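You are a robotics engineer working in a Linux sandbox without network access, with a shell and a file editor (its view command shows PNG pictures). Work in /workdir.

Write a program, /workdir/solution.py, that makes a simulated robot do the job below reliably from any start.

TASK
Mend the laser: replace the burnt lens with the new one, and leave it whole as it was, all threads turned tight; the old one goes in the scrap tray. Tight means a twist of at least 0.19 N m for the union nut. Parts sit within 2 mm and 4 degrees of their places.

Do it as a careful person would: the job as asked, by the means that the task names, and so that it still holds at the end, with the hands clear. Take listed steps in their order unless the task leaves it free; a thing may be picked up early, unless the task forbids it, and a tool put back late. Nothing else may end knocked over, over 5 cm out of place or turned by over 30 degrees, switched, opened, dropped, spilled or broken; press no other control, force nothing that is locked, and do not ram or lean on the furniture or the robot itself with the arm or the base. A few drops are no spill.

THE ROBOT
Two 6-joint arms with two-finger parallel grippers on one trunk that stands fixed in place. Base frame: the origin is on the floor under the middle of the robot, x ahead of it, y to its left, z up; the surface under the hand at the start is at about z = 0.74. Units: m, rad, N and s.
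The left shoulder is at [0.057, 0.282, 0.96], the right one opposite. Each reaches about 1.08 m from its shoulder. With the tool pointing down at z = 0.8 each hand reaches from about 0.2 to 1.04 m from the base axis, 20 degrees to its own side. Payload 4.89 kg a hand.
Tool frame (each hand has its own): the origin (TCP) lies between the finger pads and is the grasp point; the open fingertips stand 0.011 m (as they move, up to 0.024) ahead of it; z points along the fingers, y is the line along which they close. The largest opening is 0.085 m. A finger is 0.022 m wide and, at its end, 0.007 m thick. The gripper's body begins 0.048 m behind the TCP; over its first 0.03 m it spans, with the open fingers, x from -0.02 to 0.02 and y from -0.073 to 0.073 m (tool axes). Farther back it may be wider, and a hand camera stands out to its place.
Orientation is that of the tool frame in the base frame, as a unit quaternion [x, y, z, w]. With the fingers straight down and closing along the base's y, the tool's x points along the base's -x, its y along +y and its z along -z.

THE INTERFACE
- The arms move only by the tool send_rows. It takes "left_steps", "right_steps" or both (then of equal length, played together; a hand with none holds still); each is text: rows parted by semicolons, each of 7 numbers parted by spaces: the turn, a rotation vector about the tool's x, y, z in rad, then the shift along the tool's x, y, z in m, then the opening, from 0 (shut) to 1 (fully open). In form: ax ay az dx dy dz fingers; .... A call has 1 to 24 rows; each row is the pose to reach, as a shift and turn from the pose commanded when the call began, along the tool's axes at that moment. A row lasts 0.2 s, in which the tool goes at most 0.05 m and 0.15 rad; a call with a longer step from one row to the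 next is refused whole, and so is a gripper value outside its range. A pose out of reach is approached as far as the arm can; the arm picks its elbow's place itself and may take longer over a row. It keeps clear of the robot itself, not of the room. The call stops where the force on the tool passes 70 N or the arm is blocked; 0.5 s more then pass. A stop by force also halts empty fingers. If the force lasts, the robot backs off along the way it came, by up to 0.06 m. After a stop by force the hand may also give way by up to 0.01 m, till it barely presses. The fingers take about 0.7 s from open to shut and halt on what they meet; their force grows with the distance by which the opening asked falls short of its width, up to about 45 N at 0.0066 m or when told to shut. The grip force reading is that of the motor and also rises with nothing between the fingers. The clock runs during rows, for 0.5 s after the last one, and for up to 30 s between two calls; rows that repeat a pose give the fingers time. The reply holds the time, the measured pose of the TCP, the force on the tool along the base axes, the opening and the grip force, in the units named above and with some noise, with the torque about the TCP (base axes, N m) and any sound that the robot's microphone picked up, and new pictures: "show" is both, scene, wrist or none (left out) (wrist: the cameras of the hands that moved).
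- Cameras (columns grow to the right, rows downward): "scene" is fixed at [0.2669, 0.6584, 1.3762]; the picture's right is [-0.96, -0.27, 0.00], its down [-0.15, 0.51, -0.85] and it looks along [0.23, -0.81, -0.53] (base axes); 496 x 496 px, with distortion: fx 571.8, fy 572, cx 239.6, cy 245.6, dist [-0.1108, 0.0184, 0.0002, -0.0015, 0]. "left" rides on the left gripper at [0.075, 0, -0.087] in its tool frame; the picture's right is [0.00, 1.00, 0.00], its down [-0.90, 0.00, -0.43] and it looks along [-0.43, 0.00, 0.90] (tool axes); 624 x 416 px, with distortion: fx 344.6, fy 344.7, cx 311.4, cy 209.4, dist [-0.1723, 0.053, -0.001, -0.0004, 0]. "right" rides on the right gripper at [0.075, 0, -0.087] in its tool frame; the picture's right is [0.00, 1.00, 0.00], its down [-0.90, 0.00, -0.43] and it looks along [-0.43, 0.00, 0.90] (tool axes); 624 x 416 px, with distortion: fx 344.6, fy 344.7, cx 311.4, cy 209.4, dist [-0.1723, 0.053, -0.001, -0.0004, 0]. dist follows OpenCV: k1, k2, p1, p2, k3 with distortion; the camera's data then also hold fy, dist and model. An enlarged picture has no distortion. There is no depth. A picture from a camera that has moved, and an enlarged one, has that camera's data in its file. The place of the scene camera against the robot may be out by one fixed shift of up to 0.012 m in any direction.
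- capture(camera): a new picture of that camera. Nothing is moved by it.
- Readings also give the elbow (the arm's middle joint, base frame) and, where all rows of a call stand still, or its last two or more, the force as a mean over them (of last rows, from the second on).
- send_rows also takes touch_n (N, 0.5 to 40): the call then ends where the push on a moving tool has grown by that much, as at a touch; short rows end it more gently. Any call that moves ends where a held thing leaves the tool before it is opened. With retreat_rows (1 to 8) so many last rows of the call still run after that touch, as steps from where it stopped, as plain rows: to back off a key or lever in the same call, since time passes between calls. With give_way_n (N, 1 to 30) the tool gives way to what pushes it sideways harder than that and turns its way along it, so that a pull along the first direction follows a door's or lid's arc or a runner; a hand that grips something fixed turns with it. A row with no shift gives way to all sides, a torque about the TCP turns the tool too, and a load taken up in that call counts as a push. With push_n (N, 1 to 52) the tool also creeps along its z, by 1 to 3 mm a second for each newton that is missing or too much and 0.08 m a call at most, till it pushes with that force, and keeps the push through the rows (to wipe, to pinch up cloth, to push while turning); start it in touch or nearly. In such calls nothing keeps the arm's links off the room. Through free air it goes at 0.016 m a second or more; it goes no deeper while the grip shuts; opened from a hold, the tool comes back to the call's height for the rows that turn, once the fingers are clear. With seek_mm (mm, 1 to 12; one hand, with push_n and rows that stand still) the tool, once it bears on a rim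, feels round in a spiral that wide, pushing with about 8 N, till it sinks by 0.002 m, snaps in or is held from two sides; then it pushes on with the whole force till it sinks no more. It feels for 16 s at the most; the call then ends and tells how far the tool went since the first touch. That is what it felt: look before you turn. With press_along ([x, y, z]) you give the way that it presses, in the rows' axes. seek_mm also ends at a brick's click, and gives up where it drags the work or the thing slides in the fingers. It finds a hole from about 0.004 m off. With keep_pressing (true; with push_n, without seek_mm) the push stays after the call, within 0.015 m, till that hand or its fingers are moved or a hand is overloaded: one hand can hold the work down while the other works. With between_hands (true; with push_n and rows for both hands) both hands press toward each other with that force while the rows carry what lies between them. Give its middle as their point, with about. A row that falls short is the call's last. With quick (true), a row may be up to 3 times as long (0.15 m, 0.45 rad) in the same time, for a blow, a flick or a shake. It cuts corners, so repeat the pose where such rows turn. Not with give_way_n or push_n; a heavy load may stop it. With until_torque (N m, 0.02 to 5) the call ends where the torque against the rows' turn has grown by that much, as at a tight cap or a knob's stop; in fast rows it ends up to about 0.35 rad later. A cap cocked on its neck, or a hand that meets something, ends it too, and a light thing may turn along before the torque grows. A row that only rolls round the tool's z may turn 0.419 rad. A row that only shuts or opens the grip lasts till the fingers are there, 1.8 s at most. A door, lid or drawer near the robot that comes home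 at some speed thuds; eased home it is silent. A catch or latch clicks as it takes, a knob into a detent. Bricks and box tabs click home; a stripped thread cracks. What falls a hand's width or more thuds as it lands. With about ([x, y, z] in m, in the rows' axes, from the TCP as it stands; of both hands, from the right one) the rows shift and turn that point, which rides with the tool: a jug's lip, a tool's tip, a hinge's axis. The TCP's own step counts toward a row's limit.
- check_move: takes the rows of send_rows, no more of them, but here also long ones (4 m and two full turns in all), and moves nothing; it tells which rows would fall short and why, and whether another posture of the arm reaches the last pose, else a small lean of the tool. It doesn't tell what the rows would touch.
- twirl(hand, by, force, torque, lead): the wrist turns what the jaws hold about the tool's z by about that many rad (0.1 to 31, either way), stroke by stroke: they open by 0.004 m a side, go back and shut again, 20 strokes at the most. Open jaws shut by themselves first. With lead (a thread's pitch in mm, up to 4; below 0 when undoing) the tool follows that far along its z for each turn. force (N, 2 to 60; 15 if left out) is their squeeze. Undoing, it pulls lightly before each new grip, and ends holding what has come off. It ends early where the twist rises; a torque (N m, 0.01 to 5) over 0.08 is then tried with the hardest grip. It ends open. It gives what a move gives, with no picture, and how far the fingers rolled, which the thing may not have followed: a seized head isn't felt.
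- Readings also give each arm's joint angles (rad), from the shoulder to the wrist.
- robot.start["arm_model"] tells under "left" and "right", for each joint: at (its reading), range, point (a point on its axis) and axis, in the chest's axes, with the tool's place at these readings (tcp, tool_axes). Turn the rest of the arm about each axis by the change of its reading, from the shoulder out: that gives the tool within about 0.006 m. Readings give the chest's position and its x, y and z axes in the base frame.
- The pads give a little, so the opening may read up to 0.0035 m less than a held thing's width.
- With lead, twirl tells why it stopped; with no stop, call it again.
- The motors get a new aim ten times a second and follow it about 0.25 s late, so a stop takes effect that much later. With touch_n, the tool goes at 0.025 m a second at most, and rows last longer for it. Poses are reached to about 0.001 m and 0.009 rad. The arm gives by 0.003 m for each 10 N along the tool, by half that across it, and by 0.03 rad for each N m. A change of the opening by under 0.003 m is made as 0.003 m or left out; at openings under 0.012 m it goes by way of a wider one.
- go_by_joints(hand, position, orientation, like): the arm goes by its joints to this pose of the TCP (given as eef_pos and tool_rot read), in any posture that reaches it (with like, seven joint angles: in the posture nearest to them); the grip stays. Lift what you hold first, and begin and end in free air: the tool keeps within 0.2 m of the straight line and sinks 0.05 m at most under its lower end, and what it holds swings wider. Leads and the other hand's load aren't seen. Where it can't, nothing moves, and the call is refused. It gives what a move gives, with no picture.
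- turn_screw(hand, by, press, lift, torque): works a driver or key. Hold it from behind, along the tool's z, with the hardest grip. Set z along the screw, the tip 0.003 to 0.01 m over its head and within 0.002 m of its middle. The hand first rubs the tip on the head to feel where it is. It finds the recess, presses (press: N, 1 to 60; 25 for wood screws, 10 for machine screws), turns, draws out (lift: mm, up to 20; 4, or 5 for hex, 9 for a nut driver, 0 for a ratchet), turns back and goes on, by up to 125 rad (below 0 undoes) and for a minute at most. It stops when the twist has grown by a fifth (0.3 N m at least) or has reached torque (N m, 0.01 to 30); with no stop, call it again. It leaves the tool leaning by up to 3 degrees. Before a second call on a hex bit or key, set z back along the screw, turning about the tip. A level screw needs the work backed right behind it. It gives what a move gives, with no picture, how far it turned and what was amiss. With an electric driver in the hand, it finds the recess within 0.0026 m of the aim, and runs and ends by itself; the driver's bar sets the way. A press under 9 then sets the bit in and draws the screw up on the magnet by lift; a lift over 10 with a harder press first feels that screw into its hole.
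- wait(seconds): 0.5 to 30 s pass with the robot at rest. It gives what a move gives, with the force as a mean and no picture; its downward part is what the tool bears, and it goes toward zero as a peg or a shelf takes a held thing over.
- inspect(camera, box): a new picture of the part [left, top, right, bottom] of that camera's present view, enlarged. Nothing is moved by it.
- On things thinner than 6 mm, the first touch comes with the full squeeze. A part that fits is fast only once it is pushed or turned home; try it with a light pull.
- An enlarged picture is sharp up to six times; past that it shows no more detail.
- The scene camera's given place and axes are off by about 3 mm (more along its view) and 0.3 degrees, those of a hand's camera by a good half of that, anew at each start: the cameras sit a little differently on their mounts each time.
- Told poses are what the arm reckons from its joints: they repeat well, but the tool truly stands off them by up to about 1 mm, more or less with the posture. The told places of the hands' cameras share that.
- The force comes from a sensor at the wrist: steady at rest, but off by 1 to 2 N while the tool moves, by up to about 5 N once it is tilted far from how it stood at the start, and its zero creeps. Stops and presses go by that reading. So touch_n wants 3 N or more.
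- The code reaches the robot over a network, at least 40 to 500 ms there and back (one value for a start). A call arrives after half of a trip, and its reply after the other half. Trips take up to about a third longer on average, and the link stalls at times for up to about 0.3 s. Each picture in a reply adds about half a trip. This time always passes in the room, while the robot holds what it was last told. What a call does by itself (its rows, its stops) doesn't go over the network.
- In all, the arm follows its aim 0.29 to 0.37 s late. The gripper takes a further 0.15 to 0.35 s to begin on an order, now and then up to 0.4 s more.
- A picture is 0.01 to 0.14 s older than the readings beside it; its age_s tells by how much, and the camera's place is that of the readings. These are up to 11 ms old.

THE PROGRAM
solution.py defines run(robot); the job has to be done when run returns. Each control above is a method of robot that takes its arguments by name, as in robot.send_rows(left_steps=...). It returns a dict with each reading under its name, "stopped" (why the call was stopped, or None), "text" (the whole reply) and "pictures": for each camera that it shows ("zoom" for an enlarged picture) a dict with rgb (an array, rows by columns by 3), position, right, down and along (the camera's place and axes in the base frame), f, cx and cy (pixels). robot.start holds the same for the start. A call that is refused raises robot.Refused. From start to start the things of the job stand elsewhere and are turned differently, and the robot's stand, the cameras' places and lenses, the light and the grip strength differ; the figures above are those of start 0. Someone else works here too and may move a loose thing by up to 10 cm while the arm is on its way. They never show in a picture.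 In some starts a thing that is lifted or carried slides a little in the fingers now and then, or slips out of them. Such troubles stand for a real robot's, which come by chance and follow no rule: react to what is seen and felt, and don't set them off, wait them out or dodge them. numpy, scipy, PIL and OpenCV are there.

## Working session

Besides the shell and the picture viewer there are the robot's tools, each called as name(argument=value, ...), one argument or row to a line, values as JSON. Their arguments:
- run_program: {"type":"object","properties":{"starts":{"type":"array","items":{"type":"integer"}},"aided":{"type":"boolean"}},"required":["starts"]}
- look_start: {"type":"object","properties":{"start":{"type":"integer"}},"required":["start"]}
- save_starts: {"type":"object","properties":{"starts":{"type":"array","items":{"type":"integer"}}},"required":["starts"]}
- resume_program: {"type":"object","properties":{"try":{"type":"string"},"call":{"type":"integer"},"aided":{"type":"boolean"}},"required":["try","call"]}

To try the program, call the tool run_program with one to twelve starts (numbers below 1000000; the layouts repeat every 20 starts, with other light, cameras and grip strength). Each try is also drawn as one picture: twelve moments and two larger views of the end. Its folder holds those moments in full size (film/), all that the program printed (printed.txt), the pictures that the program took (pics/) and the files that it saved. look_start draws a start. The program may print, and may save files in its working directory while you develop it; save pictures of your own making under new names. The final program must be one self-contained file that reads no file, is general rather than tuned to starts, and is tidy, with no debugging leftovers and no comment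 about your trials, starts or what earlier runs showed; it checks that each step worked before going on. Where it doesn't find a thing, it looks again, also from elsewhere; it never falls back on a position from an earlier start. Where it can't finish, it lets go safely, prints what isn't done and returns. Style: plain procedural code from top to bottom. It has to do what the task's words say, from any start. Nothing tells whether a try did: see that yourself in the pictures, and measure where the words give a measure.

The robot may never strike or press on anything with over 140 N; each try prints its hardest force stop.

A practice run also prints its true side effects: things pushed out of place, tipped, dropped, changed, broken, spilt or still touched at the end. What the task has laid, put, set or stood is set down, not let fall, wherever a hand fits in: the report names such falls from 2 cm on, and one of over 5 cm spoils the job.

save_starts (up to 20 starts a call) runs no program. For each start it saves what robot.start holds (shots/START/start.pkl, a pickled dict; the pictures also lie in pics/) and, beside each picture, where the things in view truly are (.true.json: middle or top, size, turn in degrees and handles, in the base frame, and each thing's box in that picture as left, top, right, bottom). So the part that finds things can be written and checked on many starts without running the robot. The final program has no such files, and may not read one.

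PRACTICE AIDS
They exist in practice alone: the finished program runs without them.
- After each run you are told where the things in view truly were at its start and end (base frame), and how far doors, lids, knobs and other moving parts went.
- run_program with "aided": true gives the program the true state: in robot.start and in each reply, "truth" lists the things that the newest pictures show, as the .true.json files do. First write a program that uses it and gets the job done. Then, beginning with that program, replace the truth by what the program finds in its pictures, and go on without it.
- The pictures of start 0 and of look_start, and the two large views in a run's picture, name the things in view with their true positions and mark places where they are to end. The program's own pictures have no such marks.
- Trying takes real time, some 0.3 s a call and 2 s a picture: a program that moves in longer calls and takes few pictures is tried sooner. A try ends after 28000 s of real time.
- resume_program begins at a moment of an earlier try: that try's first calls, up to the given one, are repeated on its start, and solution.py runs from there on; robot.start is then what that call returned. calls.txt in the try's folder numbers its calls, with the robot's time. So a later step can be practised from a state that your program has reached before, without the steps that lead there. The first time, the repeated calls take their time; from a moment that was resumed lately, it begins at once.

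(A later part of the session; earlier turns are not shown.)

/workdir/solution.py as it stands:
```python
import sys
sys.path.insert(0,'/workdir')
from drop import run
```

```bash
cd /workdir && sed -n 720,1120p main.py
```

```text
    raise Stuck('the scrap tray was not found')


# ---------------------------------------------------------------- taking and putting

def grip_position(thing, yaw, lean):
    """Where the TCP goes to grip a pile; the fingers' lowest corners stay just over what the pile rests on."""
    turn = tool_turn(yaw, lean)
    by_its_ends = abs(turn.apply(NORTH) @ thing.axis) > 0.7
    point = thing.middle if by_its_ends else thing.foot + thing.pile.grip * thing.axis
    lowest = thing.low + 0.0025 + 0.0095 * np.cos(lean) + 0.011 * abs(np.sin(lean))
    return np.array([*point[:2], max(point[2], lowest)]) - turn.apply(0.0125 * UP)


def righting_lean(axis, lean):
    """The lean at which to put down a pile that is held at a lean, with an axis in the tool's frame.

    The pile is stood upright, or turned by a quarter toward it, if the hand can swing that far; else it stays as it is.
    """
    needed = np.arctan2(-axis[0], -axis[2])
    possible = np.clip(needed, -MOST_LEAN, MOST_LEAN)
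    return possible if abs(possible - lean) > min(abs(needed - lean), 1.4) - 0.1 else lean


def choose_grip(job, thing):
    """The yaw and lean, and the width to close on, that give the hand room and let it right a toppled pile."""
    def covered(points):
        along = np.clip((points - thing.foot) @ thing.axis, 0, thing.pile.height)
        return apart(points, thing.foot + np.multiply.outer(along, thing.axis)) < thing.pile.radius + 0.01

    heights = height_map(job, covered)
    heading = np.arctan2(thing.axis[1], thing.axis[0])
    kinds = [(2 * thing.pile.radius, job.yaw + YAWS if abs(thing.axis[2]) == 1 else heading + np.pi * np.arange(-2, 3))]
    if thing.pile.names == ('nut',) and abs(thing.axis[2]) < 0.3:
        kinds.append((thing.pile.height, heading + np.pi * np.arange(-1.5, 2)))
    choices = []
    for width, yaws in kinds:
        poses = [(grip_position(thing, yaw, lean), yaw, lean) for yaw in yaws for lean in LEANS]
        frames = np.array([tool_turn(yaw, lean).as_matrix() for _, yaw, lean in poses])
        gaps = room(job, heights, poses, min(width + 0.018, FULL_OPENING))
        for failed in job.failed_grips:
            gaps -= 0.02 * (abs(frames[:, :, 1] @ failed[:, 1]) > 0.9) * (frames[:, :, 2] @ failed[:, 2] > 0.95)
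        swings = np.array([abs(righting_lean(thing.axis @ frame, lean) - lean)
                           for frame, (_, _, lean) in zip(frames, poses)])
        to_be_righted = width == kinds[0][0] and thing.pile.names != ('burnt lens',)
        (_, yaw, lean), gap = roomiest(job, poses, gaps, 0.03 * swings * to_be_righted)
        choices.append((min(gap, 0.003), -width, yaw, lean))
    _, width, yaw, lean = max(choices)
    return yaw, lean, -width


def close_on(job, thing, width):
    """Shut the fingers on a pile and check that it is between them."""
    set_fingers(job, 0.0)
    if abs(job.width - width) > 0.004:
        raise Slipped
    back = job.turn.inv()
    middle, axis = back.apply(thing.middle - job.position) * [1, 0, 1], back.apply(thing.axis)
    job.held = thing_at(thing.pile, middle - axis * thing.pile.height / 2, axis)


def reach_for(job, thing, yaw, lean, width):
    """Bring the open fingers round a pile, feeling for anything in the way. Returns it as it was seen from close by."""
    set_fingers(job, width + 0.018)
    position = grip_position(thing, yaw, lean)
    back = tool_turn(yaw, lean).apply(-UP) * (thing.high + 0.032 - position[2]) / np.cos(lean)
    travel(job, position + back, yaw, lean)
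    if thing.pile.names[0] in job.loose:
        thing, agreement = fit_rims([take_picture(job)], thing, [0.004 * EAST, 0.004 * NORTH])
        if agreement < 0.08:
            raise Slipped
        position = grip_position(thing, yaw, lean)
    move(job, position + 0.9 * back, yaw, lean)
    if move(job, position, step=0.005, touch_n=5):
        raise Slipped
    return thing


def look_at_load(job):
    """Measure where the held pile sits in the fingers. A change of tilt is believed only when it is plain."""
    x, y, z = job.turn.as_matrix().T
    pics = [take_picture(job)]
    load = load_at(job, job.position, job.turn)
    for span in (0.004, 0.01):
        shifts = [span * x, 0.002 * y, span * z]
        thing, agreement = fit_rims(pics, load, shifts)
        tilted, tilted_agreement = fit_rims(pics, load, shifts, [20 * span * y])
        if tilted_agreement > agreement and tilted.axis @ load.axis < np.cos(0.0006 / load.pile.height):
            thing, agreement = tilted, tilted_agreement
        if agreement > 0.1:
            back = job.turn.inv()
            job.held = thing_at(load.pile, back.apply(thing.foot - job.position) * [1, 0, 1], back.apply(thing.axis))
            return True
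    return False


def lift(job, rise):
    """Raise the pile that was just gripped. If an upright one does not come along as it should, lower it again."""
    start, gripped = job.aim, job.held
    upright, most_slide = load_at(job, job.position, job.turn).upright, 0.002 + gripped.pile.grip / 4
    move(job, start + rise * UP, step=0.008)
    if upright and not (look_at_load(job) and np.linalg.norm(job.held.foot - gripped.foot) < most_slide):
        move(job, start, step=0.002, touch_n=4)
        raise Slipped


def take(job, thing):
    """Pick a pile up from the table or from the head."""
    yaw, lean, width = choose_grip(job, thing)
    job.failed_grips.append(tool_turn(yaw, lean).as_matrix())
    close_on(job, reach_for(job, thing, yaw, lean, width), width)
    job.failed_grips = []
    lift(job, 0.016 if thing.pile.names[0] in job.loose else job.table + thing.pile.clear + 0.012 - thing.low)
    job.loose.pop(thing.pile.names[0], None)


def position_for(job, place, yaw, lean):
    """The TCP's position at which the held pile is over a place, with the lowest of pile and fingers level with it."""
    load = load_at(job, np.zeros(3), tool_turn(yaw, lean))
    return place - [*load.middle[:2], min(load.low, -0.022 * np.cos(lean) - 0.011 * abs(np.sin(lean)))]


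def let_go(job):
    """Open the fingers gently, a little at first, and draw them straight up."""
    width, rise = job.width, load_at(job, job.position, job.turn).high + 0.03 - job.position[2]
    job.held = None
    for gap in (0.004, 0.014):
        set_fingers(job, width + gap)
    move(job, job.aim + rise * UP, step=0.015)


def set_down(job, place, yaw, lean):
    """Set the held pile down on the table or in the tray. Returns False, still holding it, if something is beneath."""
    travel(job, position_for(job, place + 0.03 * UP, yaw, lean), yaw, lean)
    if load_at(job, job.position, job.turn).upright:
        look_at_load(job)
    for level, step in ((0.006, 0.004), (-0.014, 0.001), (-0.034, 0.001)):
        if move(job, position_for(job, place + level * UP, yaw, lean), step=step, touch_n=4):
            break
    if job.position[2] > position_for(job, place, yaw, lean)[2] + 0.009:
        return False
    job.loose[job.held.pile.names[0]] = load_at(job, job.position, job.turn)
    let_go(job)
    return True


def park(job):
    """Set the held pile down on free table, as nearly upright as the hand can turn it."""
    for lean in [righting_lean(job.held.axis, job.lean)] * 3 + [0.0]:
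        pose = parking_pose(job, lean)
        if pose and set_down(job, *pose, lean):
            return
        if pose:
            job.wood[apart(job.cells, pose[0]) < 0.04] = False
    raise Stuck('there is no free place on the table to park a part')


def resting_level(job, pile):
    """The height of a pile's foot when it is put on the head; the nut then rests on top of its thread."""
    return job.table + pile.seat + (THREAD_LENGTH if pile.names[0] == 'nut' else 0)


def seat_on_head(job):
    """Lower the held pile onto the head till it bears on its seat. Returns whether it got there."""
    def pose(nudge, level):
        yaw, lean = np.clip(job.yaw, STROKE_YAWS[0], 3.0), righting_lean(job.held.axis, job.lean)
        return position_for(job, np.array([*job.head[:2], level]) + nudge, yaw, lean), yaw, lean

    seat, above = resting_level(job, job.held.pile), job.table + job.held.pile.clear + 0.012
    travel(job, *pose(0, above))
    for nudge in [0, 0, *circle(0.002, 0, 6)]:
        look_at_load(job)
        move(job, *pose(nudge, above))
        touched = (move(job, *pose(nudge, seat + 0.006), step=0.004, touch_n=4)
                   or move(job, *pose(nudge, seat - 0.005), step=0.001, touch_n=4))
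        level = load_at(job, job.position, job.turn).foot[2]
        if not touched or level < seat + 0.002:
            return touched
        above = level + 0.005
        move(job, job.aim + 0.005 * UP)
    return False


def recover(job):
    """After a slip or a missed grip, open the fingers, rise clear and map the table anew."""
    job.held = None
    set_fingers(job, max(job.opening, job.width + 0.004))
    set_fingers(job, max(job.opening, 0.07))
    travel(job, *search_views(job)[0])
    job.tray = spot_tray(job, take_picture(job)) or job.tray


# ---------------------------------------------------------------- the thread

def comes_free(job, nut):
    """Pull lightly on the nut if it is near the top of its thread. If the thread still holds it, go back."""
    if nut.foot[2] < resting_level(job, nut.pile) - 0.001:
        return False
    before = job.position[2]
    send(job, [[0, 0, 0, 0, 0, -0.002], [0, 0, 0, 0, 0, -0.004], [0, 0, 0, 0, 0, -0.004]])
    if job.position[2] > before + 0.0025:
        return True
    send(job, [[0, 0, 0, 0, 0, 0.004]])
    return False


def nut_at(job, level):
    """The nut on its thread, with its foot as near to a level as the thread allows."""
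    nut = on_seat(job, 'nut')
    return thing_at(nut.pile, nut.foot + np.clip(level - nut.foot[2], 0, THREAD_LENGTH) * UP)


def unscrew(job, level):
    """Undo the nut, whose foot is at this level, by half turns till it comes free, and lift it off."""
    nut = nut_at(job, level)
    width = 2 * nut.pile.radius
    close_on(job, reach_for(job, nut, STROKE_YAWS[0], 0.0, width), width)
    for stroke in range(15):
        if comes_free(job, nut):
            lift(job, job.table + nut.pile.clear + 0.012 - load_at(job, job.position, job.turn).low)
            return
        if stroke:
            job.held = None
            set_fingers(job, width + 0.014)
            roll(job, -np.pi)
            close_on(job, nut, width)
        roll(job, np.pi, PITCH / 2)
        nut = nut_at(job, nut.foot[2] + PITCH / 2)
    raise Stuck('the nut does not come off its thread')


def tighten(job, zero):
    """Build up the last twist in small steps and read it at rest, as the wrist relaxes after a stop."""
    for _ in range(6):
        if job.twist - zero > TIGHT or roll(job, -0.09, step=0.004, until_torque=TIGHT + 0.05 + zero - job.twist):
            break
    for _ in range(20):
        if job.twist - zero > TIGHT:
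            return True
        roll(job, -0.005)
    return False


def screw_on(job):
    """Run the nut that rests on its thread down by half turns and tighten it. Returns the twist reached."""
    nut = nut_at(job, np.inf)
    width = 2 * nut.pile.radius
    reach_for(job, nut, STROKE_YAWS[1], 0.0, width)
    for _ in range(14):
        zero = job.twist
        try:
            close_on(job, nut, width)
            send(job, [[0, 0, 0, 0, 0, 0.001]])
            if roll(job, -np.pi, -PITCH / 2, step=0.14, until_torque=0.12) and tighten(job, zero):
                twist = job.twist - zero
                let_go(job)
                return twist
            nut = nut_at(job, nut.foot[2] - PITCH / 2)
        except Slipped:
            pass
        job.held = None
        set_fingers(job, width + 0.014)
        roll(job, STROKE_YAWS[1] - job.yaw)
        move(job, grip_position(nut, job.yaw, 0.0), STROKE_YAWS[1], 0.0)
    raise Stuck('the nut does not get tight')


# ---------------------------------------------------------------- the steps

def take_off(job, names):
    """Take these parts off the head and park them."""
    thing = on_seat(job, *names)
    for _ in range(TRIES):
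        try:
            if names == ('nut',):
                unscrew(job, thing.foot[2])
            else:
                take(job, thing)
            park(job)
        except Slipped:
            recover(job)
        thing = find_on_head(job, names)
        if thing is None:
            return
    raise Stuck(f'the {names[0]} could not be taken off')


def set_in_tray(job):
    """Set the held pile down in the middle of the scrap tray, and look again if something is beneath it."""
    for _ in range(3):
        locate_tray(job)
        place = job.tray[0] + TRAY_FLOOR * UP
        poses = [(position_for(job, place, yaw, lean), yaw, lean) for yaw in job.yaw + YAWS for lean in LEANS]
        (_, yaw, lean), _ = roomiest(job, poses, room(job, height_map(job), poses, job.width + 0.014))
        if set_down(job, place, yaw, lean):
            return
    raise Stuck('the burnt lens could not be set down in the scrap tray')


def scrap(job, names):
    """Take the burnt lens from the head, or from wherever it has got to, and see that it ends in the scrap tray."""
    thing = None
    for _ in range(TRIES):
        try:
            take(job, thing or find_on_head(job, names) or locate(job, names))
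            set_in_tray(job)
        except Slipped:
            recover(job)
            thing = None
            continue
        locate_tray(job)
        thing = locate(job, names)
        if beyond_tray(job, thing.middle) < -0.005 and thing.low < job.table + 0.012:
            return
    raise Stuck('the burnt lens could not be brought to the scrap tray')


def put_on(job, names):
    """Fetch these parts from the table and seat them on the head, lowest first."""
    askew = None
    for _ in range(TRIES + 3 * len(names)):
        thing, askew = askew or locate(job, names), None
        try:
            take(job, thing)
            if not (thing.upright and seat_on_head(job)):
                park(job)
                continue
            let_go(job)
        except Slipped:
            recover(job)
        thing = find_on_head(job, names)
        if thing is None:
            continue
        job.loose.pop(names[0], None)
        if apart(thing.foot, job.head) > 0.0018 or thing.foot[2] > resting_level(job, thing.pile) + 0.002:
            askew = thing
        else:
            names = names[len(thing.pile.names):]
            if not names:
                return
    raise Stuck(f'the {names[0]} could not be seated')


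def fasten(job, names):
    """Screw the nut down and see that it is tight on its seat."""
    twist = screw_on(job)
    nut = find_on_head(job, names)
    if nut is None or nut.foot[2] > job.table + nut.pile.seat + 0.002:
        raise Stuck('the nut is tight but not down on its seat')
    print(f'The nut is on its seat and tight at {twist:.2f} N m.')


def survey(job, names):
    """Find and measure the head, and make sure that the new lens and the scrap tray are there."""
    park_left_arm(job.robot)
    job.head = find_head(job)
    measure_head(job)
    locate(job, names)
    locate_tray(job)


def withdraw(job):
    """Set down whatever is still held, and take the open hand up and away from the head."""
    try:
        if job.held:
            park(job)
    except (Stuck, Slipped, job.robot.Refused):
        job.held = None
        for _ in range(10):
            if move(job, job.aim - 0.03 * UP, step=0.004, touch_n=4):
                break
    set_fingers(job, max(job.opening, job.width + 0.014))
    move(job, [*job.aim[:2], max(job.aim[2], job.table + 0.3)], step=0.025)


def run(robot):
    job = SimpleNamespace(robot=robot, opening=FULL_OPENING, held=None, failed_grips=[], camera_error=np.zeros(3),
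                          table=0.74, head=None, tray=None, loose={}, cells=None, wood=None, ever_bare=None,
                          shoulder=np.array(robot.start['chest position']) + [0.06, -0.42, 0])
    note_readings(job, robot.start)
    set_aim(job, job.position, job.turn)
    steps = [('find the head, the new lens and the scrap tray', survey, ('new lens',)),
             ('unscrew the nut', take_off, ('nut',)),
             ('take the rings and cones off', take_off, STACK),
             ('put the burnt lens in the scrap tray', scrap, ('burnt lens',)),
             ('fit the new lens', put_on, ('new lens',)),
             ('put the rings and cones back', put_on, STACK),
             ('put the nut back', put_on, ('nut',)),
             ('tighten the nut', fasten, ('nut',))]
    try:
        while steps:
            _, step, names = steps[0]
            step(job, names)
            steps.pop(0)
        print('The laser is mended.')
    except (Stuck, Slipped, robot.Refused) as trouble:
        print(f'Stopped: {str(trouble) or "a part slipped"}. Not done: {"; ".join(name for name, _, _ in steps)}.')
    withdraw(job)
```

```bash
cd /workdir && cp main.py v/main_v5.py && cp main.py solution.py && python -c "import solution" && grep -n "truth\|open(" solution.py | head
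```

```text
(no output)
```

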